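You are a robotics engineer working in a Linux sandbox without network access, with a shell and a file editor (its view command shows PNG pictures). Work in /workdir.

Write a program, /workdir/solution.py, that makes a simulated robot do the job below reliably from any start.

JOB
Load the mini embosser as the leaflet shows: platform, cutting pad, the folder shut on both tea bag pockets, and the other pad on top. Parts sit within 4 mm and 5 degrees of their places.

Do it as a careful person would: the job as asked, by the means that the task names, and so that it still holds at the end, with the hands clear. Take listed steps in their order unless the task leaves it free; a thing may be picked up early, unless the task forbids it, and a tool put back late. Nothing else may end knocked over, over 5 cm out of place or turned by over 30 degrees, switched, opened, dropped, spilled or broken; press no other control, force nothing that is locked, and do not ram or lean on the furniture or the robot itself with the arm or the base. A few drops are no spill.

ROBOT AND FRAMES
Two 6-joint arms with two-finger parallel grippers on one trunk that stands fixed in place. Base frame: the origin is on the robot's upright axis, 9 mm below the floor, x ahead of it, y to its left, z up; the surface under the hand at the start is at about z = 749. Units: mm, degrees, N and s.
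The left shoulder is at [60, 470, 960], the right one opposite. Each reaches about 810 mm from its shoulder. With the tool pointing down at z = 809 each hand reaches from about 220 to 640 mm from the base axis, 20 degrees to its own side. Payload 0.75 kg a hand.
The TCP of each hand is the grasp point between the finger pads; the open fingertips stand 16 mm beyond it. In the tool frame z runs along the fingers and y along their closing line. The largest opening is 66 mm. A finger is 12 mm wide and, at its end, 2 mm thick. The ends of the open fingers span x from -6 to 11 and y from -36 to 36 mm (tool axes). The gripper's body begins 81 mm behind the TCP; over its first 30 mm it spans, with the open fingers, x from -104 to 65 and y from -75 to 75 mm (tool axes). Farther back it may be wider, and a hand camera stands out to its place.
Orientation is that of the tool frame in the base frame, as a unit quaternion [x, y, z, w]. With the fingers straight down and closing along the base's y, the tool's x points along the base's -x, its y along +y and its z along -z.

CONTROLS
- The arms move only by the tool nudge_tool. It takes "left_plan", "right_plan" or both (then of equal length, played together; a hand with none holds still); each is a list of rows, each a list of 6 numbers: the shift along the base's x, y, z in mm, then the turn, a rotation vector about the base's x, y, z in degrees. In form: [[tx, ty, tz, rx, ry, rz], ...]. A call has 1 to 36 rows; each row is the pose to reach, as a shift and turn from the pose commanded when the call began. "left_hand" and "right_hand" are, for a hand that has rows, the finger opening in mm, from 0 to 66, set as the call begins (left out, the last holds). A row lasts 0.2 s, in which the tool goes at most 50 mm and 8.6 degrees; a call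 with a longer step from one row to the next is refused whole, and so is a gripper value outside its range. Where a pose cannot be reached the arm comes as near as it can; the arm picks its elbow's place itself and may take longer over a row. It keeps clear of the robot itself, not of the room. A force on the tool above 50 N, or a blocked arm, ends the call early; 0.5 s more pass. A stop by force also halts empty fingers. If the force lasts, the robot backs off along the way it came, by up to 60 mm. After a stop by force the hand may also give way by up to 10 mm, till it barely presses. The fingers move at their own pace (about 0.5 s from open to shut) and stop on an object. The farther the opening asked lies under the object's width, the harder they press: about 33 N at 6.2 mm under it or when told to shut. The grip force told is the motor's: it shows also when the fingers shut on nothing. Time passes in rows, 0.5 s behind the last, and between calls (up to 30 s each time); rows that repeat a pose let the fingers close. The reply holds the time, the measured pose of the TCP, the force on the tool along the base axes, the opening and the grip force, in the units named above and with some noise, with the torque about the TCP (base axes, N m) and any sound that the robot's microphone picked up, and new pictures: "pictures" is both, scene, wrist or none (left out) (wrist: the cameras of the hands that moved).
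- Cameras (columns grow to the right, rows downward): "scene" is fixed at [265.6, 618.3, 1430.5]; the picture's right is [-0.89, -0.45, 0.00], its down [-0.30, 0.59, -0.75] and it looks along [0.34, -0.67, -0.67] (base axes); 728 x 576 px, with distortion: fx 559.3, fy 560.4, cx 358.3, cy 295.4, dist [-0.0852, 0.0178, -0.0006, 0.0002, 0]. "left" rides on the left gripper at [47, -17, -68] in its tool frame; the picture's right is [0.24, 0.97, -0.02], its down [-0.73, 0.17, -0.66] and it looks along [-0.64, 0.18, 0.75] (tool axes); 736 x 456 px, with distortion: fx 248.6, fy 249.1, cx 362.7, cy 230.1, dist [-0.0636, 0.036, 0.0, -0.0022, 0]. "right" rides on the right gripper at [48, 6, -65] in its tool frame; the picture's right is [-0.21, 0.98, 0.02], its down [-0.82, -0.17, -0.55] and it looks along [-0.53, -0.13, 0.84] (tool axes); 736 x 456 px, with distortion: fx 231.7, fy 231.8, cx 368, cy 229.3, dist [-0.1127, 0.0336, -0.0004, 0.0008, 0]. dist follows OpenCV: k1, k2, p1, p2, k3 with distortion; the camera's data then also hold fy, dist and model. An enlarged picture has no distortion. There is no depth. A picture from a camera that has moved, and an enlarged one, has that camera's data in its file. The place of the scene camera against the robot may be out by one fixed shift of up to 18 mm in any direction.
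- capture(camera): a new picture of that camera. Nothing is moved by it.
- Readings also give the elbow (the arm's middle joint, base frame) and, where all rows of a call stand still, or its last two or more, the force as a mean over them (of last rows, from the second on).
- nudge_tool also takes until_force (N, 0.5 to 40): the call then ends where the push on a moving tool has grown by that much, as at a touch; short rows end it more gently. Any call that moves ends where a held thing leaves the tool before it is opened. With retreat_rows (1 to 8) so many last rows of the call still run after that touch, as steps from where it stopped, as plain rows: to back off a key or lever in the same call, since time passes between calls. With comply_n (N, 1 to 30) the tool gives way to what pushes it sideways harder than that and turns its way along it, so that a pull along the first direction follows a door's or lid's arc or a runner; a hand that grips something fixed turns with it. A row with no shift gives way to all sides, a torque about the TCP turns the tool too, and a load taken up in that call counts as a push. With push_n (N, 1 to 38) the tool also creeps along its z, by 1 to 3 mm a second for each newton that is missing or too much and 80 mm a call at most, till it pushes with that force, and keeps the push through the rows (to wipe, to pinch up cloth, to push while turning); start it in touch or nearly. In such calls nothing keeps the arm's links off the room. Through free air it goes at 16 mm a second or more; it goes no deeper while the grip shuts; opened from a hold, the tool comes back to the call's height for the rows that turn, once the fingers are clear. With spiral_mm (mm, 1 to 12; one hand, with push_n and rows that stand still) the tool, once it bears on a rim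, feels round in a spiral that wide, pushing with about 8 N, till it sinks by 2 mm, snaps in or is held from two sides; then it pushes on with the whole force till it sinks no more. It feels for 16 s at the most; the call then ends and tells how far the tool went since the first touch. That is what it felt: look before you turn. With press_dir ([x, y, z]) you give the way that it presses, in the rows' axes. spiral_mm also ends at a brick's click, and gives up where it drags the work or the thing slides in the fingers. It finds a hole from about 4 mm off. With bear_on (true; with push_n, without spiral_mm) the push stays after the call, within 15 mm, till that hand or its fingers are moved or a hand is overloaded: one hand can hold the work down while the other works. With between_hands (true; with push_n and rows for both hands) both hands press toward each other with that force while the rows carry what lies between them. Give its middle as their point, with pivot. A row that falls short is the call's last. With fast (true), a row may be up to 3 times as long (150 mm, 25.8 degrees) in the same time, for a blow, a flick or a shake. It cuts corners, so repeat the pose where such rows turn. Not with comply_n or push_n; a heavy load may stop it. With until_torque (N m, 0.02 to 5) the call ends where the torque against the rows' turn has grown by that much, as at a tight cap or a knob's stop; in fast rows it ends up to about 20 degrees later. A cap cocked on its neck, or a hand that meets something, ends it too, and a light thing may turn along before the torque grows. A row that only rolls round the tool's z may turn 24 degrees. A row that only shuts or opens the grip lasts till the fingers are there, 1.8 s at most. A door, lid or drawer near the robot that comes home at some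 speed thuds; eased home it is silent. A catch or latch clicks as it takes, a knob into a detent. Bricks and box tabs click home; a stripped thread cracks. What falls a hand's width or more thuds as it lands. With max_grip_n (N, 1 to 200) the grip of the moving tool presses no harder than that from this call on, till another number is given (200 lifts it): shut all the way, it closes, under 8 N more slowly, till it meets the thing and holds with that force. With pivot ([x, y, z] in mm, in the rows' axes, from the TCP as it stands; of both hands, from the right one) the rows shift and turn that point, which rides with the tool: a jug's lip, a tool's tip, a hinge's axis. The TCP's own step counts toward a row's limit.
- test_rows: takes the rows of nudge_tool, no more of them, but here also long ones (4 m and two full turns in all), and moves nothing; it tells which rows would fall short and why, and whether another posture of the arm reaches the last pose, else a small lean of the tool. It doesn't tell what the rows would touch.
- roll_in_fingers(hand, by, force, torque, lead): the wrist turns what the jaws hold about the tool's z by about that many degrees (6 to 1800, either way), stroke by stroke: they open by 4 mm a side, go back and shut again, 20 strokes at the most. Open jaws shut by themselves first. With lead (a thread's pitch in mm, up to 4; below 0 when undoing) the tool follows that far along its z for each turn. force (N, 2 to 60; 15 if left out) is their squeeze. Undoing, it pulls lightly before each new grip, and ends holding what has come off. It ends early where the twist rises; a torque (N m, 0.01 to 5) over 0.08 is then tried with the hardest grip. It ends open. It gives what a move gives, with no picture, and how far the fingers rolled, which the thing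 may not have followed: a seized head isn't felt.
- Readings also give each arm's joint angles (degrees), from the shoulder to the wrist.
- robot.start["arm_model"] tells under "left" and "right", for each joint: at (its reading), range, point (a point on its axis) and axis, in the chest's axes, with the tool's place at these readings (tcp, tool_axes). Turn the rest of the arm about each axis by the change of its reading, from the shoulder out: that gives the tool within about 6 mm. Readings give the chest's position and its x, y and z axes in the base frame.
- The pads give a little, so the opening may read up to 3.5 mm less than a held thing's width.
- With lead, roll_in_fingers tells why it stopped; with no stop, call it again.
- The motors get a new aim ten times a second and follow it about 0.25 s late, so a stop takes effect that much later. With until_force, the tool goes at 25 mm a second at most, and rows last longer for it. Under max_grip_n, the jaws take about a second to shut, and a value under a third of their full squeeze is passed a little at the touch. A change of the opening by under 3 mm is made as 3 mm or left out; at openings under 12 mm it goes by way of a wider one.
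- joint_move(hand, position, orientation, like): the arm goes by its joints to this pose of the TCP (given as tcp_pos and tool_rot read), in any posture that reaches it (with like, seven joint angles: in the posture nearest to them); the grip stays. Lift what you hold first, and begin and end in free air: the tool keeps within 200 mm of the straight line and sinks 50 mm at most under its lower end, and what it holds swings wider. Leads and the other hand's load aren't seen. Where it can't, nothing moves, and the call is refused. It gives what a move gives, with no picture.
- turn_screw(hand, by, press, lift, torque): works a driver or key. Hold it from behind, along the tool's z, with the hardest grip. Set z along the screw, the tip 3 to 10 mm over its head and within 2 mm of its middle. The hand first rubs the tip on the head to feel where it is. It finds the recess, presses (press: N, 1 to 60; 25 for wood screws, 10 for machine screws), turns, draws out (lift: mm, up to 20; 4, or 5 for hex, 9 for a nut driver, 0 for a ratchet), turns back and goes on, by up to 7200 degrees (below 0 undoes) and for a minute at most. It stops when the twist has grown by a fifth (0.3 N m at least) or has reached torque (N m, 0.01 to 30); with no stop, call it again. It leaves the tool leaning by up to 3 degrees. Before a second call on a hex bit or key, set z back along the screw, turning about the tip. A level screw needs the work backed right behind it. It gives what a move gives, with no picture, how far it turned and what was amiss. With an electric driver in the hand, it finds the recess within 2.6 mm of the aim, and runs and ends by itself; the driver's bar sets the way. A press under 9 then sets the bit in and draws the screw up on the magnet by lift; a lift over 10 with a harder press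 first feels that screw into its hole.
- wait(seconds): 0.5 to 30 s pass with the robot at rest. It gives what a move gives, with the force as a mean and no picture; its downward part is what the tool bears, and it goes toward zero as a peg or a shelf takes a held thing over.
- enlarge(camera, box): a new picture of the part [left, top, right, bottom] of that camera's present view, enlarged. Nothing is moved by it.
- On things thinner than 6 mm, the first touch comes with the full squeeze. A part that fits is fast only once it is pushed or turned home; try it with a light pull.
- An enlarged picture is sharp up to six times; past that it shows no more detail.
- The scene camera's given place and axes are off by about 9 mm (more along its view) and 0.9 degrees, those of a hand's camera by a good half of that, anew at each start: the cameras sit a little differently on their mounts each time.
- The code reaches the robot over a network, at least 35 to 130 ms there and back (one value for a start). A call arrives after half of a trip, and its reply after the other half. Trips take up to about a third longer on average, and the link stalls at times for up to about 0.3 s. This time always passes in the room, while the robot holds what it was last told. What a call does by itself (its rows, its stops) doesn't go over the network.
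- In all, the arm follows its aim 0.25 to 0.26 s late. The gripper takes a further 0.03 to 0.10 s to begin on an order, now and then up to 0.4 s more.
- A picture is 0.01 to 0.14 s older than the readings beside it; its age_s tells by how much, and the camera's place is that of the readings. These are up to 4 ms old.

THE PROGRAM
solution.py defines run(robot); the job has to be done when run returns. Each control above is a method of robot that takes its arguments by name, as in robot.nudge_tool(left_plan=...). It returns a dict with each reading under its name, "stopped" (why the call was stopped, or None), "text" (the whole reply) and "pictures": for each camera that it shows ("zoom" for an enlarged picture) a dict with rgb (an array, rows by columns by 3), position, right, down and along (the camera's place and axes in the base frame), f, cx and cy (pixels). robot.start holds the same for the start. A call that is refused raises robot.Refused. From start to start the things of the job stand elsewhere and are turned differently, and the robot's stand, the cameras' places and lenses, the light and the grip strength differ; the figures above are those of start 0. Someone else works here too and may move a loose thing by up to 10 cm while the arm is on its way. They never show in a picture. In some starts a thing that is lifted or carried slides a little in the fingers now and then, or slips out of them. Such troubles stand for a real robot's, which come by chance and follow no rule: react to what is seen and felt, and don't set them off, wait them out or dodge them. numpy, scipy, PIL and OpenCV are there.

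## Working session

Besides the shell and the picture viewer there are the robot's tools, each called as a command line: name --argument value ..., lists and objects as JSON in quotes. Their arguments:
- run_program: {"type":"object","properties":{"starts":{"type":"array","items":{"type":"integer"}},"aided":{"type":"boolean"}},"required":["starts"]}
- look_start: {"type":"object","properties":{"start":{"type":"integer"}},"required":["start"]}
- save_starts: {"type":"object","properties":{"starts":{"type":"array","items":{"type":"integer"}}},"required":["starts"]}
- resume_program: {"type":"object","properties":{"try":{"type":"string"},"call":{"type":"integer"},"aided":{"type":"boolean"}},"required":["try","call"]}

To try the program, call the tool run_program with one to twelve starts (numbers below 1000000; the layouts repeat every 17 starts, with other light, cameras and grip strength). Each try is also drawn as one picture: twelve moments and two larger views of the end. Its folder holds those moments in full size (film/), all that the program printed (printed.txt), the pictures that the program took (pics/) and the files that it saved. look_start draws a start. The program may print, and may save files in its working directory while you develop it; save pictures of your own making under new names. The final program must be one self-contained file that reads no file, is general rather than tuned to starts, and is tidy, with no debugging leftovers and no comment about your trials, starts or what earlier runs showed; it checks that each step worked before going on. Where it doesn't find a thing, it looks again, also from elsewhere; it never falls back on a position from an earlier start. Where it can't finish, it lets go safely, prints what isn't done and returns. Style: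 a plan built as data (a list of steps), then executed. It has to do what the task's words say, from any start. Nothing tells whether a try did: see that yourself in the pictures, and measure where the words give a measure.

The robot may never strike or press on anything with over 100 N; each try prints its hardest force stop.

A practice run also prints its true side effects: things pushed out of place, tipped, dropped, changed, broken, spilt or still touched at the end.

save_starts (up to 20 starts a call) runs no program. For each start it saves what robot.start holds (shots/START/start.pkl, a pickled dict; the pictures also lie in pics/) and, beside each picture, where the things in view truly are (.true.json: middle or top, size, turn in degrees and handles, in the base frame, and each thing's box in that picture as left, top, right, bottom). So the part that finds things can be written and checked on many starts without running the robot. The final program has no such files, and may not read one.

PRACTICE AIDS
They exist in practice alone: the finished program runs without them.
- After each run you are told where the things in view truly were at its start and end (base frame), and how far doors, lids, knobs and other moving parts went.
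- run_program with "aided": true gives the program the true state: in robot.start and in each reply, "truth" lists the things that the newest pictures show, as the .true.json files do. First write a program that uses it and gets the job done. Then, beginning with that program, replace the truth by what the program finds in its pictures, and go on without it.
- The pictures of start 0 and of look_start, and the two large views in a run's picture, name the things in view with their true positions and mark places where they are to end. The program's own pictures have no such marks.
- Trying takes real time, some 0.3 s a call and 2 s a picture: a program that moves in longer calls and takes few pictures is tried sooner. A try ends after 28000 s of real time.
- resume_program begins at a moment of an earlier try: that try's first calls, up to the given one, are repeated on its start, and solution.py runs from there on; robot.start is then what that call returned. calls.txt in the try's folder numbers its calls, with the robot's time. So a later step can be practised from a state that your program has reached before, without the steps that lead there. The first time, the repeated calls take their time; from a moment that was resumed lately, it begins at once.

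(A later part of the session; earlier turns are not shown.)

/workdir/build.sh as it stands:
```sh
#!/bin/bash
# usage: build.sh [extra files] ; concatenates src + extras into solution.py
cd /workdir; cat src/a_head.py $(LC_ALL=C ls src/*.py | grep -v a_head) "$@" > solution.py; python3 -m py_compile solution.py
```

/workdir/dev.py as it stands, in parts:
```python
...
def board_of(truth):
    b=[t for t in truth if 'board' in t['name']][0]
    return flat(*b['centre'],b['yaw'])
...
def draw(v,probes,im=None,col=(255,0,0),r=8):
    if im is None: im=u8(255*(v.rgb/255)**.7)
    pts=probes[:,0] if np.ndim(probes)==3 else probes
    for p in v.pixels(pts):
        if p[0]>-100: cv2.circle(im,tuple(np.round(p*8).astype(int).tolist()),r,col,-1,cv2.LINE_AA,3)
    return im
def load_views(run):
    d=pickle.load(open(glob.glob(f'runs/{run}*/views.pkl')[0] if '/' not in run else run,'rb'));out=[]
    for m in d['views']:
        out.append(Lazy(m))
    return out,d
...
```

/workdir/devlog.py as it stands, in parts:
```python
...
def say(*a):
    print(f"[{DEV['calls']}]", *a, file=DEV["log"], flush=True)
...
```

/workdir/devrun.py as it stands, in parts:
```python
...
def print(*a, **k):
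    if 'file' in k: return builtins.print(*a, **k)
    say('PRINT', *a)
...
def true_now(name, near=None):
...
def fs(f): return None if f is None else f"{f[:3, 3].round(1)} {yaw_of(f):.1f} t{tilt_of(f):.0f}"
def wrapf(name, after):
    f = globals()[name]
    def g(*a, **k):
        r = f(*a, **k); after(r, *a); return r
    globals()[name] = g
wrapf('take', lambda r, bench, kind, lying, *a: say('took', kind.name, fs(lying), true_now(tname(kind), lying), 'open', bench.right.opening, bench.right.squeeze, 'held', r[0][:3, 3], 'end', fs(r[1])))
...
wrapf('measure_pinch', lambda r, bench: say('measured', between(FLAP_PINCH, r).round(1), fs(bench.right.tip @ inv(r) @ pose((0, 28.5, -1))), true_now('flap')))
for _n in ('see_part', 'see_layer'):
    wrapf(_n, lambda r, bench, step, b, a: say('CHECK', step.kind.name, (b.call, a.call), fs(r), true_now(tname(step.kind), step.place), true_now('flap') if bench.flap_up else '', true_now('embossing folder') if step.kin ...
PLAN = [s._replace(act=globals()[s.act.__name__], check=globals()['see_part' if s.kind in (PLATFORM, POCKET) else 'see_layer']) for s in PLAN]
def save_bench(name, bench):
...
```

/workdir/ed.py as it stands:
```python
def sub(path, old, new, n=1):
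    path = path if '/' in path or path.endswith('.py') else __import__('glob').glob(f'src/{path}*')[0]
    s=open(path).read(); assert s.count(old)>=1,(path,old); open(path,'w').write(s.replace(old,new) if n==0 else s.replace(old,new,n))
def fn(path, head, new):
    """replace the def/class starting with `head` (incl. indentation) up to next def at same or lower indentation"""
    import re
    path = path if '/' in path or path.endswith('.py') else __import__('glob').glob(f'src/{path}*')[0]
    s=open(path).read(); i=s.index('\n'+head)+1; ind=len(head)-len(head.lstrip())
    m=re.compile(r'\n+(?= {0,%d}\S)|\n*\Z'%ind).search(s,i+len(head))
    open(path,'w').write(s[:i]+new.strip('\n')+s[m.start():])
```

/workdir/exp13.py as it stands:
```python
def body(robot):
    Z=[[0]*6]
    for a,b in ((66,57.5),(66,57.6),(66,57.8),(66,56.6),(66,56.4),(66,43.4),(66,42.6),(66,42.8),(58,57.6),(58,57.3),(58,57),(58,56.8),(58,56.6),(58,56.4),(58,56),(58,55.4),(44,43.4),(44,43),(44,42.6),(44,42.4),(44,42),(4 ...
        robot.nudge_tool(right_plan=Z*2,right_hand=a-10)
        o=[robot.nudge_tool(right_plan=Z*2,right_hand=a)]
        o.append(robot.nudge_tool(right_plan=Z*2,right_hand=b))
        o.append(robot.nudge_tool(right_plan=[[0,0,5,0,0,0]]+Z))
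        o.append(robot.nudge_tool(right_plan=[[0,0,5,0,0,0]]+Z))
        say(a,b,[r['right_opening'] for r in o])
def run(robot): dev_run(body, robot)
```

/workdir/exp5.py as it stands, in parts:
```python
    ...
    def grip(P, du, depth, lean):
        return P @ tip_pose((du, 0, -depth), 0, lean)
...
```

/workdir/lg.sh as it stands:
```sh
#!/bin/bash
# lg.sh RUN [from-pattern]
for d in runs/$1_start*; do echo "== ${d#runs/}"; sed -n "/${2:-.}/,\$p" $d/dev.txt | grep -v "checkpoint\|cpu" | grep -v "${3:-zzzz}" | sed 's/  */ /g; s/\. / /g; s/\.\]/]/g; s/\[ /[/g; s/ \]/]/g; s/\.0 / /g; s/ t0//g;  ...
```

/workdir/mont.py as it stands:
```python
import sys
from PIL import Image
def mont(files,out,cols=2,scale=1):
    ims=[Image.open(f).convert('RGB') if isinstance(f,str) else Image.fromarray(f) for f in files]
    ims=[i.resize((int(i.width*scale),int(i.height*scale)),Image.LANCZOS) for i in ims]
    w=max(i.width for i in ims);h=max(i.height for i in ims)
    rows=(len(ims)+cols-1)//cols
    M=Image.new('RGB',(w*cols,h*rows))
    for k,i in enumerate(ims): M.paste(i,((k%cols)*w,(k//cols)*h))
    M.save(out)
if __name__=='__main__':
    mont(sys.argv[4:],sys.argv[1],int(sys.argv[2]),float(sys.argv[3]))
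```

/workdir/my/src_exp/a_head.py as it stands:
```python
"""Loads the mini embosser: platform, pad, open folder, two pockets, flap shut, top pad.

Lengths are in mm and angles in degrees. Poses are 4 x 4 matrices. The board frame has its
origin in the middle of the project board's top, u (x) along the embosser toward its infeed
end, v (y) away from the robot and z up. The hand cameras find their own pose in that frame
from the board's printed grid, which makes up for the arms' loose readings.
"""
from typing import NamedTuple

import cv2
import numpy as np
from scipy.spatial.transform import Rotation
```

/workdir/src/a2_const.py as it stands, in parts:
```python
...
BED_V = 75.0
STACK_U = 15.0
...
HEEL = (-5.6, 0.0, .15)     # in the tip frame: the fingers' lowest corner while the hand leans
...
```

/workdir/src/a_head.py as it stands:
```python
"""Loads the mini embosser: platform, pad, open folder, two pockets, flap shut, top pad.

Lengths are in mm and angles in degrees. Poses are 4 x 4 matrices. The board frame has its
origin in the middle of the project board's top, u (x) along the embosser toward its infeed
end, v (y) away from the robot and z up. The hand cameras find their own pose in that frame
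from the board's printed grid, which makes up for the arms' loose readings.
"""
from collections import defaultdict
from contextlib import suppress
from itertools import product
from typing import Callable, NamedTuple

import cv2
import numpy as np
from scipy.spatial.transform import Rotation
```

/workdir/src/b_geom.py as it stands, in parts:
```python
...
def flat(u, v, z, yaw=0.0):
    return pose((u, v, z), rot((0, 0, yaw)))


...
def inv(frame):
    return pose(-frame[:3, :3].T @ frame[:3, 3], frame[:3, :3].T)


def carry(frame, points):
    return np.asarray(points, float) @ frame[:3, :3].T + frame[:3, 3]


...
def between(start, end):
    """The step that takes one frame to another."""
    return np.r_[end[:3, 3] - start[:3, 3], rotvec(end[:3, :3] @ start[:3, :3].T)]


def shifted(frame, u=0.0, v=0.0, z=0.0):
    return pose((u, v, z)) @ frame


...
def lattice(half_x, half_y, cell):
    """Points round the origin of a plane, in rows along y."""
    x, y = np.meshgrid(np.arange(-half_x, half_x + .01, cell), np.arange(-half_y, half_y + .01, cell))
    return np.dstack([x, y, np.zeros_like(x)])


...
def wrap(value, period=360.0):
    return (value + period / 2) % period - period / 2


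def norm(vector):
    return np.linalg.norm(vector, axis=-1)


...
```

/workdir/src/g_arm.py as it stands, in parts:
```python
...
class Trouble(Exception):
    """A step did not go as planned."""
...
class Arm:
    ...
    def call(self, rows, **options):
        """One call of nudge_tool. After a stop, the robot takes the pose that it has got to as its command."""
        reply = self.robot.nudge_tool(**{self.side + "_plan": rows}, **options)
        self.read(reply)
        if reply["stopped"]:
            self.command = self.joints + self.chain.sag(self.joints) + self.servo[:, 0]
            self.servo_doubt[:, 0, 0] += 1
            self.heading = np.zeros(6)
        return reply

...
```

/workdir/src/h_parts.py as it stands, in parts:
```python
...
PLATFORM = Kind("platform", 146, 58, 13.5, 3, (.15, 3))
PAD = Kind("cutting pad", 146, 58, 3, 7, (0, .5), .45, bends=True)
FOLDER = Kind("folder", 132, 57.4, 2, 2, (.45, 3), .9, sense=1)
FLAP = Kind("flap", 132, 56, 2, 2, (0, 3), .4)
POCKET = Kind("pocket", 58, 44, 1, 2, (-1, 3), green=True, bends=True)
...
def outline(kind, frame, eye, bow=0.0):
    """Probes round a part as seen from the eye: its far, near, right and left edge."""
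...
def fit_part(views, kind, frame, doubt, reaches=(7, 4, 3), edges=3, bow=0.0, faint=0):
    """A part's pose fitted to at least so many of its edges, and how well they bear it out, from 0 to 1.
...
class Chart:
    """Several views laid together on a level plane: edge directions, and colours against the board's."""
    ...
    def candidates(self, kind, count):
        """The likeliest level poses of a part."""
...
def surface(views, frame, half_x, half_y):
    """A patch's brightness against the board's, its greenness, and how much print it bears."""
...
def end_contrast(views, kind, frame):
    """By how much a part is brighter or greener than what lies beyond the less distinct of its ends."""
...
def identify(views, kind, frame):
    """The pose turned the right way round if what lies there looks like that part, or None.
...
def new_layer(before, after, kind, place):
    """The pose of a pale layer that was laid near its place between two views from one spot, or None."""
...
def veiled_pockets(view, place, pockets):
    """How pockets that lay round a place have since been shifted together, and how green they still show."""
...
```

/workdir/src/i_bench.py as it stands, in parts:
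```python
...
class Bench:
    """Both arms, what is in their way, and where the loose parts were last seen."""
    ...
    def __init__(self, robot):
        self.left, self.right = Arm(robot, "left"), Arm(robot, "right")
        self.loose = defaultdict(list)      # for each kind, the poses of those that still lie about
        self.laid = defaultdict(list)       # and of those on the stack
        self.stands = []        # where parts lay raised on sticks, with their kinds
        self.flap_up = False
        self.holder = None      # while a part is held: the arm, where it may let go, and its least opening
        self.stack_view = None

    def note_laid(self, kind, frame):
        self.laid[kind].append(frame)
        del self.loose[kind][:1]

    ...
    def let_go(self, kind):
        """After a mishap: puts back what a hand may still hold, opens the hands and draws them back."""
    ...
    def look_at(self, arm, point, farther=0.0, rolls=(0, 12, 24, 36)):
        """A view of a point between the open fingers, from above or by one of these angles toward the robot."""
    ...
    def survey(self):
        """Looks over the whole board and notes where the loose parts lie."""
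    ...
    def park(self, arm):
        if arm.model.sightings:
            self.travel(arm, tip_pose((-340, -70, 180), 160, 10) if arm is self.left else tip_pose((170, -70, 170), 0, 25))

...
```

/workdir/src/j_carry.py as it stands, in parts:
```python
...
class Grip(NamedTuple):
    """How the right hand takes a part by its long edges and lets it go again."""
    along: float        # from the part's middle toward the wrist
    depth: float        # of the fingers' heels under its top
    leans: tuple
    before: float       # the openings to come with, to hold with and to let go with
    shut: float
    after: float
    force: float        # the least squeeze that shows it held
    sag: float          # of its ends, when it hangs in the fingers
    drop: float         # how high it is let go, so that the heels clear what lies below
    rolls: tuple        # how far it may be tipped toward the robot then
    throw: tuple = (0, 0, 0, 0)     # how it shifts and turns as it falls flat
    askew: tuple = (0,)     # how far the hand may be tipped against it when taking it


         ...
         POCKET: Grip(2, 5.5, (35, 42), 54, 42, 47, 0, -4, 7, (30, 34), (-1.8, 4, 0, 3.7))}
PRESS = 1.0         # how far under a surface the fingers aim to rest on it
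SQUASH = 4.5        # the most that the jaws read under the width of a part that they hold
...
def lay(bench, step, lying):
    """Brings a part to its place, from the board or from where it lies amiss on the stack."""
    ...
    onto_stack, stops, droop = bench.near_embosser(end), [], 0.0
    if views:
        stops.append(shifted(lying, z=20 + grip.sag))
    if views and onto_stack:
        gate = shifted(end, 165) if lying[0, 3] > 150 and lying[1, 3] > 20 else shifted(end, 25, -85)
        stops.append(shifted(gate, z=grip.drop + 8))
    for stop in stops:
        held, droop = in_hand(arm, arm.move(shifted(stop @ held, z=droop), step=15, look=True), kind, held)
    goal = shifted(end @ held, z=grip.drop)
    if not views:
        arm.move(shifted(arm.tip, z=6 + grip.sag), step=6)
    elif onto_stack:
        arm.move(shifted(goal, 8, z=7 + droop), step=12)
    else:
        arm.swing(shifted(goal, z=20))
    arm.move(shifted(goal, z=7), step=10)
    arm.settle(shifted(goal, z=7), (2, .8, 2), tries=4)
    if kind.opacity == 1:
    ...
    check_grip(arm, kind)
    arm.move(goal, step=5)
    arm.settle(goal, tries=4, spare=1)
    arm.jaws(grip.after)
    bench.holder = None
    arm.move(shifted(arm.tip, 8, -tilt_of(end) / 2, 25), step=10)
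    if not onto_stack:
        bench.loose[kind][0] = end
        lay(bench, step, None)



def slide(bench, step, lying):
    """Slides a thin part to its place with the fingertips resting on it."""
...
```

```bash
cd /workdir && cat > src/l_plan.py <<'E'

# ---------------------------------------------------------------- the plan

def see_part(bench, step, before, after):
    """An opaque part's pose if it lies level on the stack."""
    kind, place = step.kind, step.place
    guesses = [place, *Chart([after], place[:3, 3], (90, 60)).candidates(kind, 3)]
    fits = [fit_part([after], kind, guess, (4, 4, .2, 0, 0, 4, 0), (9, 5, 3), faint=kind.green) for guess in guesses]
    for frame, score in sorted(fits, key=lambda fit: -fit[1]):
        distinct = score > .6 if kind.green else score > .4 and end_contrast([after], kind, frame) > .2
        frame = identify([after], kind, frame) if distinct else None
        if frame is not None and all(norm(between(frame, other)[:2]) > 20 for other in bench.laid[kind]):
            return frame
    return None


def see_layer(bench, step, before, after):
    return new_layer(before, after, step.kind, step.place)


def see_open_folder(bench, step, before, after):
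    """The base's pose if it lies on the stack; the flap has to stand before the board behind it."""
    folder = new_layer(before, after, FOLDER, step.place) if bench.flap_up else None
    if folder is not None:
        old, new = (surface([view], flat(STACK_U + 25, 146, 0), 25, 5)[0] for view in (before, after))
        if abs(new - old) < .08:
            raise Trouble("the folder's flap does not stand open")
    return folder


def see_shut_folder(bench, step, before, after):
    """The flap's pose if it lies on the pockets, which show where the folder has got to."""
    shift, green = veiled_pockets(after, POCKETS_PLACE, bench.laid[POCKET])
    bench.flap_up = green > .35
    for kind in (FOLDER, POCKET):
        bench.laid[kind] = [shift @ frame for frame in bench.laid[kind]]
    return None if bench.flap_up else bench.laid[FOLDER][0] @ inv(FOLDER_PLACE) @ step.place


class Step(NamedTuple):
    what: str
    kind: Kind
    place: np.ndarray       # of the part's top, in the board frame
    act: Callable
    check: Callable         # gives the part's pose on the stack, or None
    mend: Callable          # takes it from there to its place
    leeway: float = 2.0     # in mm and degrees
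    rolls: tuple = (0, 12, 24)      # from how far toward the robot the check may look


FOLDER_PLACE = flat(STACK_U, BED_V + .7, 48.7)
POCKETS_PLACE = flat(STACK_U, BED_V, 49.7)
PLAN = [
    Step("the platform on the embosser's bed", PLATFORM, flat(STACK_U, BED_V, 43.7), lay, see_part, lay),
    Step("a cutting pad on the platform", PAD, flat(STACK_U, BED_V, 46.7), lay, see_layer, lay, 2.3),
    Step("the open folder on the pad", FOLDER, FOLDER_PLACE, lay_folder, see_open_folder, slide, 3.5, (20, 26, 32)),
    Step("the inner pocket in the folder", POCKET, shifted(POCKETS_PLACE, -31.4), lay, see_part, slide),
    Step("the outer pocket in the folder", POCKET, shifted(POCKETS_PLACE, 31.4), lay, see_part, slide),
    Step("the folder shut", FLAP, flat(STACK_U, BED_V, 52.7), shut_flap, see_shut_folder, slide),
    Step("the other pad on top", PAD, flat(STACK_U, BED_V, 55.7), lay, see_layer, lay, 2.3),
]


def carry_out(bench, step):
    """Works at one step till a look at the stack shows it done."""
    def look():
        return bench.look_at(bench.right, POCKETS_PLACE[:3, 3], rolls=step.rolls)

    before, lying = look(), None
    if step.kind is POCKET:
        step = step._replace(place=bench.laid[FOLDER][0] @ inv(FOLDER_PLACE) @ step.place)
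    for attempt in range(6):
        try:
            (step.act if lying is None else step.mend)(bench, step, lying)
        except Trouble as trouble:
            print(f"{step.what}: {trouble}")
            bench.let_go(step.kind)
        lying = step.check(bench, step, before, look())
        if lying is not None:
            off = between(step.place, lying)
            if max(norm(off[:2]), abs(off[5]) / 1.3) < step.leeway + .25 * attempt:
                bench.note_laid(step.kind, lying)
                return
    raise Trouble("it did not work in several attempts")


def run(robot):
    bench, steps = Bench(robot), list(PLAN)
    try:
        bench.survey()
        while steps:
            carry_out(bench, steps[0])
            steps.pop(0)
    except Trouble as trouble:
        print(f"Stopped, as {trouble}. Not done: {'; '.join(step.what for step in steps)}.")
    bench.park(bench.right)
E
cat > t.py <<'E'
from ed import *
sub('i_bench','''        self.stack_view = None
''','')
sub('j_carry','''    drop: float         # how high it is let go, so that the heels clear what lies below''','''    drop: float         # how high it is let go at the least''')
sub('j_carry','''    goal = shifted(end @ held, z=grip.drop)
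    if not views:''','''    goal = shifted(end @ held, z=max(grip.drop, CLEARANCE - carry(held, HEEL)[2] - kind.thickness))
    if not views:''')
sub('j_carry','''PRESS = 1.0 ''','''CLEARANCE = 2.5     # of the fingers' heels over what lies under a part as it is let go
PRESS = 1.0 ''')
sub('j_carry','''        lay(bench, step, None)



''','''        lay(bench, step, None)


''')
sub('g_arm','''        reply = self.robot.nudge_tool(**{self.side + "_plan": rows}, **options)
''','''        try:
            reply = self.robot.nudge_tool(**{self.side + "_plan": rows}, **options)
        except self.robot.Refused as refusal:
            raise Trouble(f"a move of the {self.side} arm was refused: {refusal}") from refusal
''')
sub('devrun.py',"for _n in ('see_part', 'see_layer'):","wrapf('slide', lambda r, *a: say('slid'))\nfor _n in ('see_part', 'see_layer', 'see_open_folder', 'see_shut_folder'):")
sub('devrun.py',"    globals()[name] = g","    g.__name__ = name; globals()[name] = g")
sub('devrun.py',"PLAN = [s._replace(act=globals()[s.act.__name__], check=globals()['see_part' if s.kind in (PLATFORM, POCKET) else 'see_layer']) for s in PLAN]","PLAN = [s._replace(**{k: globals()[getattr(s, k).__name__] for k in ('act', 'check', 'mend')}) for s in PLAN]")
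sub('devrun.py',"(b.call, a.call), fs(r)","fs(r)")
sub('devrun.py',", true_now('embossing folder') if step.kind is FLAP else ''",", true_now('embossing folder') if step is PLAN[-1] else ''")
E
python3 t.py; ./build.sh devlog.py devrun.py
```

```text
(no output)
```

run_program --starts '[0,1,2,3,4,6]' --aided true

```text
start 0: the program ran to its end; ended at 553 s after 278 calls; force stops 0; side effects: none; picture: runs/041_start0/film.png
truly, at the start (base frame, mm): mini platform middle [603.0, -328.0, 768.0], turned 96.0 degrees; mini cutting pad middle [505.0, -263.0, 772.0], turned -89.0 degrees; mini embossing folder middle [374.0, 188.0, 774.0], turned 93.0 degrees; small tea bag pocket middle [384.0, 29.0, 771.0], turned -83.0 degrees; small tea bag pocket middle [387.0, -86.0, 771.0], turned -91.0 degrees; mini cutting pad middle [402.0, -266.0, 772.0], turned -88.0 degrees; mini folder flap middle [317.0, 185.0, 774.0], turned to 180.0 degrees (shut 0.0, open 180.0); mini crank middle [548.0, 50.0, 827.0], turned to -0.0 degrees (shut 0.0, open 360.0); grey project board middle [496.0, -43.0, 761.0], turned -88.0 degrees; mini embosser middle [570.0, 21.0, 810.0], turned -88.0 degrees; mini roller middle [569.0, 44.0, 780.0], turned to -0.0 degrees (shut 0.0, open 360.0)
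truly, at the end (base frame, mm): mini platform middle [572.0, -59.0, 798.0], turned -89.0 degrees; mini cutting pad middle [573.0, -55.0, 806.0], turned -88.0 degrees; mini embossing folder middle [572.0, -56.0, 808.0], turned -89.0 degrees; small tea bag pocket middle [570.0, -26.0, 810.0], turned -92.0 degrees; small tea bag pocket middle [573.0, -87.0, 810.0], turned -90.0 degrees; mini cutting pad middle [571.0, -57.0, 815.0], turned -88.0 degrees; mini folder flap middle [572.0, -56.0, 812.0], turned to -0.0 degrees (shut 0.0, open 180.0); grey project board middle [496.0, -43.0, 761.0], turned -88.0 degrees; mini crank middle [548.0, 50.0, 827.0], turned to -0.2 degrees (shut 0.0, open 360.0); mini embosser middle [569.0, 21.0, 810.0], turned -89.0 degrees
truly, parts that move: mini folder flap turns from 0 (shut) to 180 (open) degrees: 180 at the start, -0 to 180 on the way, -0 at the end; mini crank turns from 0 (shut) to 360 (open) degrees: -0 at the start, -0.2 to -0 on the way, -0.2 at the end; mini roller turns from 0 (shut) to 360 (open) degrees: -0 at the start, -0.2 to -0 on the way, -0.2 at the end

start 1: the program ran to its end; ended at 712 s after 234 calls; force stops 1, the hardest at 50 N; side effects: none; picture: runs/041_start1/film.png
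truly, at the start (base frame, mm): mini platform middle [488.0, -397.0, 752.0], turned -93.0 degrees; mini cutting pad middle [387.0, -361.0, 757.0], turned -94.0 degrees; mini embossing folder middle [292.0, 102.0, 758.0], turned -89.0 degrees; small tea bag pocket middle [291.0, -60.0, 756.0], turned -88.0 degrees; small tea bag pocket middle [284.0, -175.0, 756.0], turned -96.0 degrees; mini cutting pad middle [284.0, -355.0, 757.0], turned -92.0 degrees; mini crank middle [455.0, -53.0, 811.0], turned to -0.0 degrees (shut 0.0, open 360.0); mini folder flap middle [349.0, 103.0, 758.0], turned to 180.0 degrees (shut 0.0, open 180.0); mini embosser middle [475.0, -83.0, 794.0], turned -93.0 degrees; mini roller middle [476.0, -61.0, 764.0], turned to -0.0 degrees (shut 0.0, open 360.0); grey project board middle [396.0, -141.0, 745.0], turned -93.0 degrees; leaflet middle [700.0, -87.0, 866.0], turned -103.0 degrees
truly, at the end (base frame, mm): mini platform middle [476.0, -177.0, 782.0], turned -93.0 degrees; mini cutting pad middle [476.0, -177.0, 790.0], turned -94.0 degrees; mini embossing folder middle [345.0, -36.0, 746.0], turned -90.0 degrees; small tea bag pocket middle [300.0, -61.0, 756.0], turned -98.0 degrees; small tea bag pocket middle [296.0, -169.0, 755.0], turned -120.0 degrees; mini cutting pad middle [290.0, -371.0, 757.0], turned -92.0 degrees; grey project board middle [403.0, -158.0, 745.0], turned -93.0 degrees; mini folder flap middle [378.0, -36.0, 776.0], turned to 95.8 degrees (shut 0.0, open 180.0); mini crank middle [462.0, -69.0, 810.0], turned to -9.1 degrees (shut 0.0, open 360.0); mini embosser middle [481.0, -99.0, 794.0], turned -93.0 degrees; mini roller middle [483.0, -77.0, 764.0], turned to -9.1 degrees (shut 0.0, open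 360.0)
truly, parts that move: mini crank turns from 0 (shut) to 360 (open) degrees: -0 at the start, -9.1 to -0 on the way, -9.1 at the end; mini folder flap turns from 0 (shut) to 180 (open) degrees: 180 at the start, 95.8 to 180 on the way, 95.8 at the end; mini roller turns from 0 (shut) to 360 (open) degrees: -0 at the start, -9.1 to -0 on the way, -9.1 at the end

start 2: the program ran to its end; ended at 852 s after 291 calls; force stops 0; side effects: none; picture: runs/041_start2/film.png
truly, at the start (base frame, mm): mini platform middle [612.0, -231.0, 758.0], turned 86.0 degrees; mini cutting pad middle [499.0, -275.0, 763.0], turned -84.0 degrees; mini embossing folder middle [332.0, 167.0, 764.0], turned 94.0 degrees; small tea bag pocket middle [353.0, 5.0, 762.0], turned -78.0 degrees; small tea bag pocket middle [366.0, -110.0, 762.0], turned -86.0 degrees; mini cutting pad middle [397.0, -287.0, 763.0], turned -82.0 degrees; mini folder flap middle [275.0, 163.0, 764.0], turned to 180.0 degrees (shut 0.0, open 180.0); mini crank middle [514.0, 40.0, 818.0], turned to -0.0 degrees (shut 0.0, open 360.0); mini embosser middle [538.0, 13.0, 800.0], turned -83.0 degrees; mini roller middle [536.0, 36.0, 771.0], turned to -0.0 degrees (shut 0.0, open 360.0); grey project board middle [471.0, -57.0, 751.0], turned -83.0 degrees
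truly, at the end (base frame, mm): mini platform middle [547.0, -63.0, 788.0], turned -83.0 degrees; mini cutting pad middle [547.0, -63.0, 796.0], turned -83.0 degrees; mini embossing folder middle [392.0, 52.0, 752.0], turned -80.0 degrees; small tea bag pocket middle [353.0, 5.0, 762.0], turned -78.0 degrees; small tea bag pocket middle [368.0, -83.0, 760.0], turned -106.0 degrees; mini cutting pad middle [397.0, -287.0, 763.0], turned -82.0 degrees; grey project board middle [471.0, -57.0, 751.0], turned -83.0 degrees; mini folder flap middle [423.0, 58.0, 783.0], turned to 91.5 degrees (shut 0.0, open 180.0); mini crank middle [514.0, 40.0, 816.0], turned to -11.1 degrees (shut 0.0, open 360.0); mini embosser middle [538.0, 13.0, 800.0], turned -83.0 degrees; mini roller middle [536.0, 36.0, 771.0], turned to -11.1 degrees (shut 0.0, open 360.0); leaflet middle [745.0, -4.0, 872.0], turned -81.0 degrees
truly, parts that move: mini folder flap turns from 0 (shut) to 180 (open) degrees: 180 at the start, 91.5 to 180 on the way, 91.5 at the end; mini crank turns from 0 (shut) to 360 (open) degrees: -0 at the start, -11.1 to -0 on the way, -11.1 at the end; mini roller turns from 0 (shut) to 360 (open) degrees: -0 at the start, -11.1 to -0 on the way, -11.1 at the end

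start 3: the program ran to its end; ended at 344 s after 142 calls; force stops 0; side effects: none; picture: runs/041_start3/film.png
truly, at the start (base frame, mm): mini platform middle [568.0, -313.0, 755.0], turned 99.0 degrees; mini cutting pad middle [479.0, -321.0, 760.0], turned -88.0 degrees; mini embossing folder middle [339.0, 125.0, 761.0], turned 92.0 degrees; small tea bag pocket middle [349.0, -33.0, 759.0], turned -82.0 degrees; small tea bag pocket middle [356.0, -147.0, 759.0], turned -90.0 degrees; mini cutting pad middle [376.0, -327.0, 760.0], turned -86.0 degrees; mini folder flap middle [282.0, 123.0, 761.0], turned to 180.0 degrees (shut 0.0, open 180.0); mini crank middle [512.0, -6.0, 814.0], turned to -0.0 degrees (shut 0.0, open 360.0); grey project board middle [463.0, -101.0, 748.0], turned -87.0 degrees; mini embosser middle [535.0, -34.0, 797.0], turned -87.0 degrees; mini roller middle [533.0, -12.0, 767.0], turned to -0.0 degrees (shut 0.0, open 360.0)
truly, at the end (base frame, mm): mini platform middle [539.0, -112.0, 785.0], turned -87.0 degrees; mini cutting pad middle [540.0, -111.0, 793.0], turned -87.0 degrees; mini embossing folder middle [540.0, -112.0, 796.0], turned -86.0 degrees; small tea bag pocket middle [349.0, -33.0, 759.0], turned -82.0 degrees; small tea bag pocket middle [356.0, -147.0, 759.0], turned -90.0 degrees; mini cutting pad middle [376.0, -327.0, 760.0], turned -86.0 degrees; mini folder flap middle [571.0, -110.0, 826.0], turned to 91.6 degrees (shut 0.0, open 180.0); grey project board middle [463.0, -101.0, 748.0], turned -87.0 degrees; mini crank middle [512.0, -6.0, 814.0], turned to -0.1 degrees (shut 0.0, open 360.0); mini embosser middle [535.0, -34.0, 797.0], turned -87.0 degrees
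truly, parts that move: mini folder flap turns from 0 (shut) to 180 (open) degrees: 180 at the start, 88.7 to 180 on the way, 91.6 at the end; mini crank turns from 0 (shut) to 360 (open) degrees: -0 at the start, -0.1 to -0 on the way, -0.1 at the end; mini roller turns from 0 (shut) to 360 (open) degrees: -0 at the start, -0.1 to -0 on the way, -0.1 at the end

start 4: the program ran to its end; ended at 326 s after 141 calls; force stops 0; side effects: none; picture: runs/041_start4/film.png
truly, at the start (base frame, mm): mini platform middle [594.0, -383.0, 761.0], turned -80.0 degrees; mini cutting pad middle [471.0, -317.0, 766.0], turned -90.0 degrees; mini embossing folder middle [346.0, 137.0, 767.0], turned 103.0 degrees; small tea bag pocket middle [352.0, -24.0, 765.0], turned -84.0 degrees; small tea bag pocket middle [354.0, -139.0, 765.0], turned -92.0 degrees; mini cutting pad middle [368.0, -319.0, 766.0], turned -88.0 degrees; mini crank middle [515.0, -4.0, 820.0], turned to -0.0 degrees (shut 0.0, open 360.0); mini folder flap middle [291.0, 124.0, 767.0], turned to 180.0 degrees (shut 0.0, open 180.0); mini embosser middle [537.0, -33.0, 803.0], turned -89.0 degrees; grey project board middle [463.0, -97.0, 754.0], turned -89.0 degrees
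truly, at the end (base frame, mm): mini platform middle [539.0, -111.0, 791.0], turned -89.0 degrees; mini cutting pad middle [539.0, -109.0, 799.0], turned -89.0 degrees; mini embossing folder middle [538.0, -110.0, 802.0], turned -89.0 degrees; small tea bag pocket middle [346.0, -4.0, 764.0], turned -65.0 degrees; small tea bag pocket middle [358.0, -119.0, 765.0], turned -108.0 degrees; mini cutting pad middle [368.0, -319.0, 766.0], turned -88.0 degrees; mini folder flap middle [570.0, -110.0, 832.0], turned to 94.0 degrees (shut 0.0, open 180.0); grey project board middle [463.0, -97.0, 754.0], turned -89.0 degrees; mini crank middle [515.0, -4.0, 820.0], turned to -0.1 degrees (shut 0.0, open 360.0); mini embosser middle [537.0, -33.0, 803.0], turned -89.0 degrees; leaflet middle [769.0, -89.0, 875.0], turned -96.0 degrees
truly, parts that move: mini crank turns from 0 (shut) to 360 (open) degrees: -0 at the start, -0.1 to -0 on the way, -0.1 at the end; mini folder flap turns from 0 (shut) to 180 (open) degrees: 180 at the start, 92.9 to 180 on the way, 94 at the end; mini roller turns from 0 (shut) to 360 (open) degrees: -0 at the start, -0.1 to -0 on the way, -0.1 at the end

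start 6: the program ran to its end; ended at 630 s after 298 calls; force stops 0; side effects: none; picture: runs/041_start6/film.png
truly, at the start (base frame, mm): mini platform middle [502.0, -410.0, 758.0], turned 81.0 degrees; mini cutting pad middle [417.0, -393.0, 763.0], turned -97.0 degrees; mini embossing folder middle [351.0, 73.0, 764.0], turned 84.0 degrees; small tea bag pocket middle [336.0, -88.0, 762.0], turned -91.0 degrees; small tea bag pocket middle [324.0, -202.0, 762.0], turned -99.0 degrees; mini cutting pad middle [315.0, -382.0, 763.0], turned -95.0 degrees; mini folder flap middle [295.0, 78.0, 764.0], turned to 180.0 degrees (shut 0.0, open 180.0); mini crank middle [501.0, -88.0, 817.0], turned to -0.0 degrees (shut 0.0, open 360.0); mini embosser middle [518.0, -120.0, 800.0], turned -96.0 degrees; mini roller middle [521.0, -97.0, 770.0], turned to -0.0 degrees (shut 0.0, open 360.0); grey project board middle [437.0, -174.0, 751.0], turned -96.0 degrees
truly, at the end (base frame, mm): mini platform middle [510.0, -196.0, 788.0], turned -96.0 degrees; mini cutting pad middle [511.0, -195.0, 796.0], turned -95.0 degrees; mini embossing folder middle [510.0, -195.0, 799.0], turned -94.0 degrees; small tea bag pocket middle [511.0, -166.0, 800.0], turned -99.0 degrees; small tea bag pocket middle [506.0, -227.0, 800.0], turned -95.0 degrees; mini cutting pad middle [511.0, -197.0, 805.0], turned -96.0 degrees; mini folder flap middle [510.0, -195.0, 802.0], turned to -0.0 degrees (shut 0.0, open 180.0); grey project board middle [437.0, -174.0, 751.0], turned -96.0 degrees; mini crank middle [501.0, -88.0, 817.0], turned to -0.2 degrees (shut 0.0, open 360.0); mini embosser middle [518.0, -120.0, 800.0], turned -96.0 degrees
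truly, parts that move: mini folder flap turns from 0 (shut) to 180 (open) degrees: 180 at the start, -0 to 180 on the way, -0 at the end; mini crank turns from 0 (shut) to 360 (open) degrees: -0 at the start, -0.2 to -0 on the way, -0.2 at the end; mini roller turns from 0 (shut) to 360 (open) degrees: -0 at the start, -0.2 to -0 on the way, -0.2 at the end
```

```bash
cd /workdir && ./lg.sh 041 . "pinch\|hand \[\|took\|scooped\|slid" | cut -c1-110
```

```text
== 041_start0
[72] CHECK platform [13.2 73.9 43.7] 0.1 T[15 75 37] 0 
[94] CHECK platform [17.6 74.7 43.8] 0.1 T[19 75 37] -1 
[113] CHECK platform [16.9 74.7 43.7] -0.4 T[19 75 37] -1 
[136] CHECK pad [14.5 76 46.7] 0 T[15 75 45] 0 
[168] measured [3.1 1.8 0 -0 0 -2.1] [-62.1 -53.4 99.5] 1.5 t45 T[-62 -52 99] t 180.0
[178] CHECK folder [15 77 48.7] 0 T[16 76 47] -1 T[16 107 78] t 92 
[202] CHECK pocket [-14.9 74.3 49.7] -3 T[-14 75 49] -4 T[16 107 78] t 92 
[212] CHECK pocket [-14.8 74.8 49.7] -2.9 T[-14 75 49] -3 T[16 107 77] t 92 
[235] CHECK pocket [47.8 75.6 49.6] -3.1 T[49 75 49] -4 T[16 107 78] t 92 
[243] CHECK pocket [46.2 76.4 49.7] -1.4 T[47 75 49] -2 T[16 108 78] t 92 
[251] !! None ['heard: thud']
[254] CHECK flap [15 76.3 52.7] 0 T[16 76 51] t -0 
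[277] CHECK pad [14 75 55.7] 0 T[17 74 54] 0 T[16 76 47] -1 
== 041_start1
[48] CHECK platform [14.7 74.5 43.9] 0.3 T[15 74 37] 0 
[57] !! stopped in row 2 (right hand): the held thing left the tool; the commanded pose is now the measured on
[62] !! stopped in row 2 (right hand): the held thing left the tool; the commanded pose is now the measured on
[75] CHECK pad [16 74 46.7] 0 T[16 74 45] -1 
[99] PRINT the open folder on the pad: the left arm cannot reach [-134 -98 179]
[108] CHECK folder None T[-119 -65 1] 3 
[119] !! stopped in row 6 (left hand): the force on the tool passed its limit at 50 N (the readings are from a
[119] PRINT the open folder on the pad: the left arm was stopped: stopped in row 6 (left hand): the force on t
[127] CHECK folder None T[-102 -56 1] 3 
[151] PRINT the open folder on the pad: no folder is to be seen
[158] CHECK folder None T[-102 -56 1] 3 
[176] PRINT the open folder on the pad: no folder is to be seen
[183] CHECK folder None T[-102 -56 1] 3 
[201] PRINT the open folder on the pad: no folder is to be seen
[208] CHECK folder None T[-102 -56 1] 3 
[226] PRINT the open folder on the pad: no folder is to be seen
[233] CHECK folder None T[-102 -56 1] 3 
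[233] PRINT Stopped, as it did not work in several attempts Not done: the open folder on the pad; the inner po
== 041_start2
[33] PRINT the platform on the embosser's bed: the right arm cannot reach [195 120 25]
[43] CHECK platform None T[189 119 7] 169 
[55] PRINT the platform on the embosser's bed: the right arm cannot reach [193 120 26]
[65] CHECK platform None T[190 114 7] 169 
[107] CHECK platform [14.4 74.5 43.7] 0.2 T[15 75 37] 0 
[129] CHECK pad [13.5 75 46.7] -0.8 T[15 75 45] 0 
[160] PRINT the open folder on the pad: the left arm cannot reach [-170 -99 168]
[171] CHECK folder None T[-118 -65 1] 3 
[180] PRINT the open folder on the pad: the folder is no longer where it was
[187] CHECK folder None T[-118 -65 1] 3 
[208] PRINT the open folder on the pad: no folder is to be seen
[215] CHECK folder None T[-118 -65 1] 3 
[233] PRINT the open folder on the pad: no folder is to be seen
[240] CHECK folder None T[-118 -65 1] 3 
[258] PRINT the open folder on the pad: no folder is to be seen
[265] CHECK folder None T[-118 -65 1] 3 
[283] PRINT the open folder on the pad: no folder is to be seen
[290] CHECK folder None T[-118 -65 1] 3 
[290] PRINT Stopped, as it did not work in several attempts Not done: the open folder on the pad; the inner po
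== 041_start3
[34] !! stopped in row 13 (right hand): the held thing left the tool; the commanded pose is now the measured o
[34] PRINT the platform on the embosser's bed: the right arm was stopped: stopped in row 13 (right hand): the 
[41] CHECK platform None T[247 89 7] 27 
[61] CHECK platform [15.1 75.2 43.7] -0 T[15 75 37] 0 
[85] CHECK pad [14 75.5 46.7] 0.8 T[14 76 45] 0 
[90] PRINT the open folder on the pad: the folder is no longer where it was
[97] CHECK folder None T[-232 -112 13] 179 
[128] measured [8.2 0.5 0 -0 -0 -4] [-67.4 -53.3 98.2] 3 t45 T[-67 -53 98] t 180.0
[141] PRINT Stopped, as the folder's flap does not stand open Not done: the open folder on the pad; the inner 
== 041_start4
[46] CHECK platform [16.3 75.4 43.6] 0.5 T[15 76 37] 0 
[54] PRINT a pad on the platform: the pad is no longer where it was
[61] CHECK pad None T[220 4 12] -1 
[67] PRINT a pad on the platform: the pad is no longer where it was
[74] CHECK pad None T[220 4 12] -1 
[98] CHECK pad [15 75.5 46.7] -0.8 T[13 75 45] 0 
[130] measured [2 2.9 0 0 0 -4.7] [-60.7 -56.4 98.1] 3.2 t45 T[-60 -54 99] t 180.0
[140] PRINT Stopped, as the folder's flap does not stand open Not done: the open folder on the pad; the inner 
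== 041_start6
[62] CHECK platform [14.2 74.5 43.7] -0 T[14 75 37] 0 
[88] CHECK pad [15 75.5 46.7] -0.8 T[15 75 45] -1 
[119] measured [3.6 2.6 -0 -0 0 -1.6] [-63.4 -54.6 97.9] 1.3 t45 T[-64 -54 97] t 180.0
[128] CHECK folder [14.5 76 48.7] 0 T[14 75 48] 0 T[14 104 78] t 88.3 
[150] CHECK pocket [-14.7 75.8 49.7] -5.7 T[-15 76 49] -6 T[14 104 78] t 88.3 
[158] CHECK pocket [-17.3 76.5 49.7] -5.8 T[-18 77 49] -6 T[12 105 78] t 88.3 
[165] CHECK pocket [-19.5 76.1 49.7] -5.5 T[-20 76 49] -6 T[11 105 78] t 88.3 
[173] CHECK pocket [-17.9 74.5 49.7] -4.6 T[-18 75 49] -5 T[11 104 78] t 88.3 
[182] CHECK pocket [-19.3 73.1 49.7] -3.5 T[-20 73 49] -4 T[9 103 78] t 88.4 
[190] CHECK pocket [-17.6 74.1 49.7] -3 T[-18 75 49] -3 T[10 104 78] t 88.4 
[213] CHECK pocket [46.8 72.8 49.6] 0.3 T[47 72 49] 0 T[11 103 78] t 88.4 
[223] CHECK pocket [45.5 75 49.6] 1 T[45 75 49] 1 T[12 104 78] t 88.4 
[230] !! None ['heard: thud']
[233] CHECK flap [15.5 74.3 52.7] 0 T[13 75 51] t -0 
[243] PRINT the other pad on top: the fingers do not hold the pad
[252] CHECK pad None T[13 76 45] 1 T[13 75 48] 2 
[262] PRINT the other pad on top: the fingers do not hold the pad
[271] CHECK pad None T[13 76 45] 1 T[13 75 48] 2 
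[286] !! stopped in row 2 (right hand): the held thing left the tool; the commanded pose is now the measured o
[297] CHECK pad [15.5 76 55.7] 0 T[15 76 54] 0 T[13 75 48] 2 
```

```bash
cd /workdir
cat > tc.py <<'E'
from dev import *
# tc.py RUN from to name [minz]: per-call truth and tip
V,d=load_views(sys.argv[1]);b=[t for t in d['start']['truth'] if 'board' in t['name']][0];B=inv(board_of(d['start']['truth']))
for c,n,r in d['replies']:
    if int(sys.argv[2])<=c<=int(sys.argv[3]) and 'right_opening' in r:
        ts=[t for t in r['truth'] if sys.argv[4] in t['name']]
        if ts:
            t=min(ts,key=lambda t:norm(np.subtract(t['centre'],r['right_tcp_pos'])))
            print(c,r['right_opening'],carry(B,t['centre']).round().astype(int).tolist(),round(wrap(t.get('yaw',0)-b['yaw'])),t.get('tilt'),end=' ; ')
print()
E
python3 tc.py 041_start0 186 202 pocket; python3 tc.py 041_start0 219 235 pocket;python3 tc.py 041_start6 135 150 pocket; python3 tc.py 041_start6 197 213 pocket; python3 tc.py 041_start0 64 113 platform; ./lg.sh 041 "CHECK folder" "pinch\|CHECK\|PRINT" | grep -A2 "took pocket" | cut -c1-120
```

```text
186 54.1 [-76, -109, 10] 5 0 ; 187 54.1 [-76, -109, 10] 5 0 ; 188 54.1 [-76, -109, 10] 5 0 ; 189 42.1 [-77, -109, 13] 5 1 ; 190 42.1 [-79, -111, 29] 5 1 ; 191 42.1 [8, -18, 81] -4 30 ; 192 42.1 [-3, 66, 76] -5 30 ; 193 42.1 [-15, 66, 80] -4 30 ; 194 42.1 [-15, 67, 80] -4 30 ; 196 42.1 [-16, 68, 73] -4 30 ; 197 42.1 [-14, 68, 72] -4 31 ; 198 42.1 [-14, 66, 72] -4 30 ; 199 47.1 [-14, 75, 49] -4 0 ; 200 47.1 [-14, 75, 49] -4 0 ; 201 47.1 [-14, 75, 49] -4 0 ; 202 66.0 [-14, 75, 49] -4 0 ; 
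220 53.6 [39, -110, 10] -3 0 ; 221 53.6 [39, -110, 10] -3 0 ; 222 53.6 [39, -110, 10] -3 0 ; 223 41.9 [39, -110, 14] -4 0 ; 224 41.9 [37, -109, 31] -3 1 ; 225 41.9 [71, -20, 83] -4 30 ; 226 41.9 [56, 65, 78] -4 30 ; 227 41.9 [48, 65, 79] -4 30 ; 229 41.9 [48, 65, 74] -4 30 ; 230 41.9 [48, 66, 75] -4 30 ; 231 41.9 [48, 65, 74] -4 30 ; 232 46.7 [49, 75, 49] -4 0 ; 233 46.7 [49, 75, 49] -4 0 ; 234 46.7 [49, 75, 49] -4 0 ; 235 65.8 [49, 75, 49] -4 0 ; 
135 53.9 [-60, -111, 11] -5 0 ; 137 53.9 [-60, -111, 11] -5 0 ; 138 53.9 [-60, -111, 11] -5 0 ; 139 42.0 [-60, -110, 13] -5 2 ; 140 42.0 [-61, -111, 31] -6 3 ; 141 42.0 [9, -20, 80] -4 27 ; 142 42.0 [-8, 67, 80] -4 28 ; 143 42.0 [-18, 65, 78] -4 27 ; 144 42.0 [-17, 66, 79] -4 27 ; 146 42.0 [-17, 66, 72] -4 27 ; 147 47.1 [-15, 76, 49] -6 0 ; 148 47.1 [-15, 76, 49] -6 0 ; 149 47.1 [-15, 76, 49] -6 0 ; 150 66.0 [-15, 76, 49] -6 0 ; 
198 53.9 [40, -109, 11] -3 0 ; 199 53.9 [40, -109, 11] -3 0 ; 200 53.9 [40, -109, 11] -3 0 ; 201 53.9 [40, -109, 11] -3 0 ; 202 42.0 [38, -110, 14] -3 1 ; 203 42.0 [36, -110, 30] -4 1 ; 204 42.0 [70, -20, 82] -3 29 ; 205 42.0 [56, 66, 82] -3 30 ; 206 42.0 [46, 65, 79] -4 29 ; 208 42.0 [47, 64, 71] -3 29 ; 209 42.0 [47, 64, 72] -3 29 ; 210 47.1 [45, 74, 49] 1 0 ; 211 47.1 [47, 72, 49] 0 0 ; 212 47.1 [47, 72, 49] 0 0 ; 213 66.0 [47, 72, 49] 0 0 ; 
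64 57.0 [16, 75, 46] -1 0 ; 66 57.0 [16, 75, 39] -1 0 ; 67 57.0 [16, 75, 39] 0 0 ; 68 57.0 [15, 75, 40] 0 0 ; 69 66.0 [15, 75, 37] 0 0 ; 70 66.0 [15, 75, 37] 0 0 ; 71 66.0 [15, 75, 37] 0 0 ; 72 66.0 [15, 75, 37] 0 0 ; 73 66.0 [15, 75, 37] 0 0 ; 74 66.0 [15, 75, 37] 0 0 ; 75 66.0 [15, 75, 37] 0 0 ; 76 66.0 [15, 75, 37] 0 0 ; 77 66.0 [15, 75, 37] 0 0 ; 78 66.0 [15, 75, 37] 0 0 ; 79 66.0 [15, 75, 37] 0 0 ; 80 66.0 [15, 75, 37] 0 0 ; 81 57.0 [15, 75, 37] -1 0 ; 82 57.0 [17, 73, 37] -1 0 ; 83 57.0 [17, 74, 42] -1 1 ; 84 57.0 [16, 76, 50] -1 1 ; 85 57.0 [17, 75, 48] -1 0 ; 86 57.0 [18, 73, 41] -1 1 ; 87 57.0 [17, 74, 45] -1 0 ; 89 57.0 [20, 74, 37] -1 0 ; 90 57.0 [19, 75, 37] -1 0 ; 91 66.0 [19, 75, 37] -1 0 ; 92 66.0 [19, 75, 37] -1 0 ; 93 66.0 [19, 75, 37] -1 0 ; 94 66.0 [19, 75, 37] -1 0 ; 95 66.0 [19, 75, 37] -1 0 ; 96 66.0 [19, 75, 37] -1 0 ; 97 66.0 [19, 75, 37] -1 0 ; 98 66.0 [19, 75, 37] -1 0 ; 99 66.0 [19, 75, 37] -1 0 ; 100 57.0 [19, 74, 37] -1 0 ; 101 57.0 [20, 74, 42] -1 0 ; 102 57.0 [17, 76, 48] -1 0 ; 103 57.0 [16, 75, 40] -1 0 ; 104 57.0 [18, 73, 42] -1 1 ; 105 57.0 [18, 73, 43] -1 0 ; 107 57.0 [18, 76, 39] -1 0 ; 108 57.0 [18, 75, 39] -1 0 ; 109 57.0 [19, 75, 38] -1 0 ; 110 66.0 [19, 75, 37] -1 0 ; 111 66.0 [19, 75, 37] -1 0 ; 112 66.0 [19, 75, 37] -1 0 ; 113 66.0 [19, 75, 37] -1 0 ; 
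[189] took pocket [-75.2 -110 8.8] 4.8 T[-77 -109 13] 5 t1 open 42.1 0 held [-2.67 0 -2.95]
[190] hand [2.2 0 0] droop 0 [-78 -112.1 24.4] 5.3 T[-79 -111 29] 5 t1 
[191] hand [0.3 0 0] droop 0 [7.8 -14.8 77.6] -3.5 t30 T[8 -18 81] -4 t30 
--
[223] took pocket [39.9 -109.8 9] -3.1 T[39 -110 14] -4 open 41.9 0 held [-2 0 -2.08]
[224] hand [1.9 0 0] droop 0 [38.2 -108.7 25.8] -2.9 t1 T[37 -109 31] -3 t1 
[225] hand [0.1 0 0] droop 0 [71.1 -15.7 78.3] -3.5 t30 T[71 -20 83] -4 t30 
--
[139] took pocket [-58.8 -111.2 9.6] -5.6 T[-60 -110 13] -5 t2 open 42 0.6 held [-1.71 0 -2.48]
[140] hand [1.1 0 0] droop 0 [-60.2 -111.4 26.7] -5.5 T[-61 -111 31] -6 t3 
[141] hand [0.1 0 0] droop 0 [9.1 -17.8 76.9] -3.5 t30 T[9 -20 80] -4 t27 
--
[202] took pocket [40.3 -109.7 9.2] -3.4 T[38 -110 14] -3 t1 open 42 0.6 held [-3.11 0 -1.84]
[203] hand [3.4 0 0] droop 0 [36.1 -110.3 25.2] -3.6 T[36 -110 30] -4 t1 
[204] hand [0.1 0 0] droop 0 [70.4 -16.8 77.5] -3.7 t30 T[70 -20 82] -3 t29 
```

```bash
cd /workdir && sed -n 1,11p runs/041_start0/dev.txt | sed 's/  */ /g' | cut -c1-130; cat > t.py <<'E'
from dev import *
ims=[]
V,d=load_views('041_start4');print([l.call for l in V if 46<l.call<90])
for l in V:
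    if l.call in (52,54,67):
        v=l();f,s=fit_part([v],PAD,flat(220,3.5,13,-1.5),(3, 3, .7, 0, 0, 3, 1));print(l.call,f[:3,3],s)
        if l.call==54: ims.append(draw(v,np.vstack(outline(PAD,f,v.frame[:3,3]))))
for run,cs in(('041_start3',(86,141)),('041_start4',(99,140)),('041_start0',(137,178)),('041_start6',(89,128))):
    V,d=load_views(run)
    for c in cs:
        v=min(V,key=lambda l:abs(l.call-c))();print(run,v.call,v.frame[:3,3],surface([v], flat(STACK_U + 25, 146, 0), 25, 5))
        if run[-1]=='3': ims.append(draw(v,carry(flat(40,146,0),lattice(25,5,5).reshape(-1,3))))
V,d=load_views('041_start0');v=[l for l in V if l.call==72][0]();f=see_part(type('B',(),dict(laid=defaultdict(list))),PLAN[0],v,v);ims.append(draw(v,np.vstack(outline(PLATFORM,f,v.frame[:3,3]))))
mont(ims,'my/a.png',2,1)
E
python3 t.py
```

```text
[34] took platform [287.2 99.8 12.9] -175.1 t0 TRUE[289. 98. 7.] -176.0 t0 open 57.0 32.9 held [-4.79 0. -6.77] end [255. 80. 13.5
[35] hand [-3.5 0. 0.5] droop 1.0 [283.9 100.9 30. ] -175.1 t0 TRUE[289. 99. 24.] -176.0 t0 
[42] hand [0. 0. 0.] droop 0.0 [255.3 80.2 21.7] -0.1 t0 TRUE[253. 78. 16.] -1.0 t0 
[59] took platform [251.8 80.3 13.2] 0.0 t0 TRUE[252. 78. 7.] 0.0 t0 open 57.0 32.2 held [ 0.83 0. -2. ] end [15. 75. 43.7] 0.0 t0
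[60] hand [0.1 0. 0.1] droop 0.0 [252.1 80.2 30.7] -0.1 t0 TRUE[253. 78. 25.] 0.0 t0 
[61] hand [-0.2 0. -0. ] droop 0.2 [181.5 73.2 51.3] 0.1 t0 TRUE[183. 72. 45.] 0.0 t0 
[65] hand [-0.3 0. 0.1] droop 0.6 [15.1 74.6 52. ] -0.2 t0 TRUE[16. 75. 46.] -1.0 t0 
[72] CHECK platform [13.2 73.9 43.7] 0.1 t0 TRUE[15. 75. 37.] 0.0 t0 
[81] took platform [13.2 73.9 43.7] 0.1 t0 TRUE[15. 75. 37.] -1.0 t0 open 57.0 32.8 held [ 3.46 0. -3.42] end [15. 75. 43.7] 0.0 t
[88] hand [ 2. 0. -0.1] droop 2.2 [13.1 75. 52. ] 0.2 t0 TRUE[17. 74. 45.] -1.0 t0 
[94] CHECK platform [17.6 74.7 43.8] 0.1 t0 TRUE[19. 75. 37.] -1.0 t0 
[47, 48, 51, 54, 61, 62, 65, 67, 74, 75, 78, 81, 89]
54 [220.56   3.19  12.29] 0.0
67 [220.45   3.2   12.3 ] 0.0
041_start3 86 [ 67.62  49.46 226.7 ] [ 0.14 -0.01  0.01]
041_start3 141 [ 67.81  48.91 227.2 ] [ 0.06 -0.01  0.01]
041_start4 99 [ 49.89  23.26 225.44] [ 0.11 -0.    0.01]
041_start4 140 [ 51.61  21.96 224.44] [ 0.1  -0.02  0.02]
041_start0 137 [ 58.68  32.52 209.69] [0.11 0.   0.02]
041_start0 178 [ 57.03  32.68 210.1 ] [ 0.02 -0.    0.01]
041_start6 89 [ 40.56  27.14 210.5 ] [0.06 0.01 0.01]
041_start6 128 [ 41.51  27.28 211.24] [-0.04 -0.01  0.01]
```

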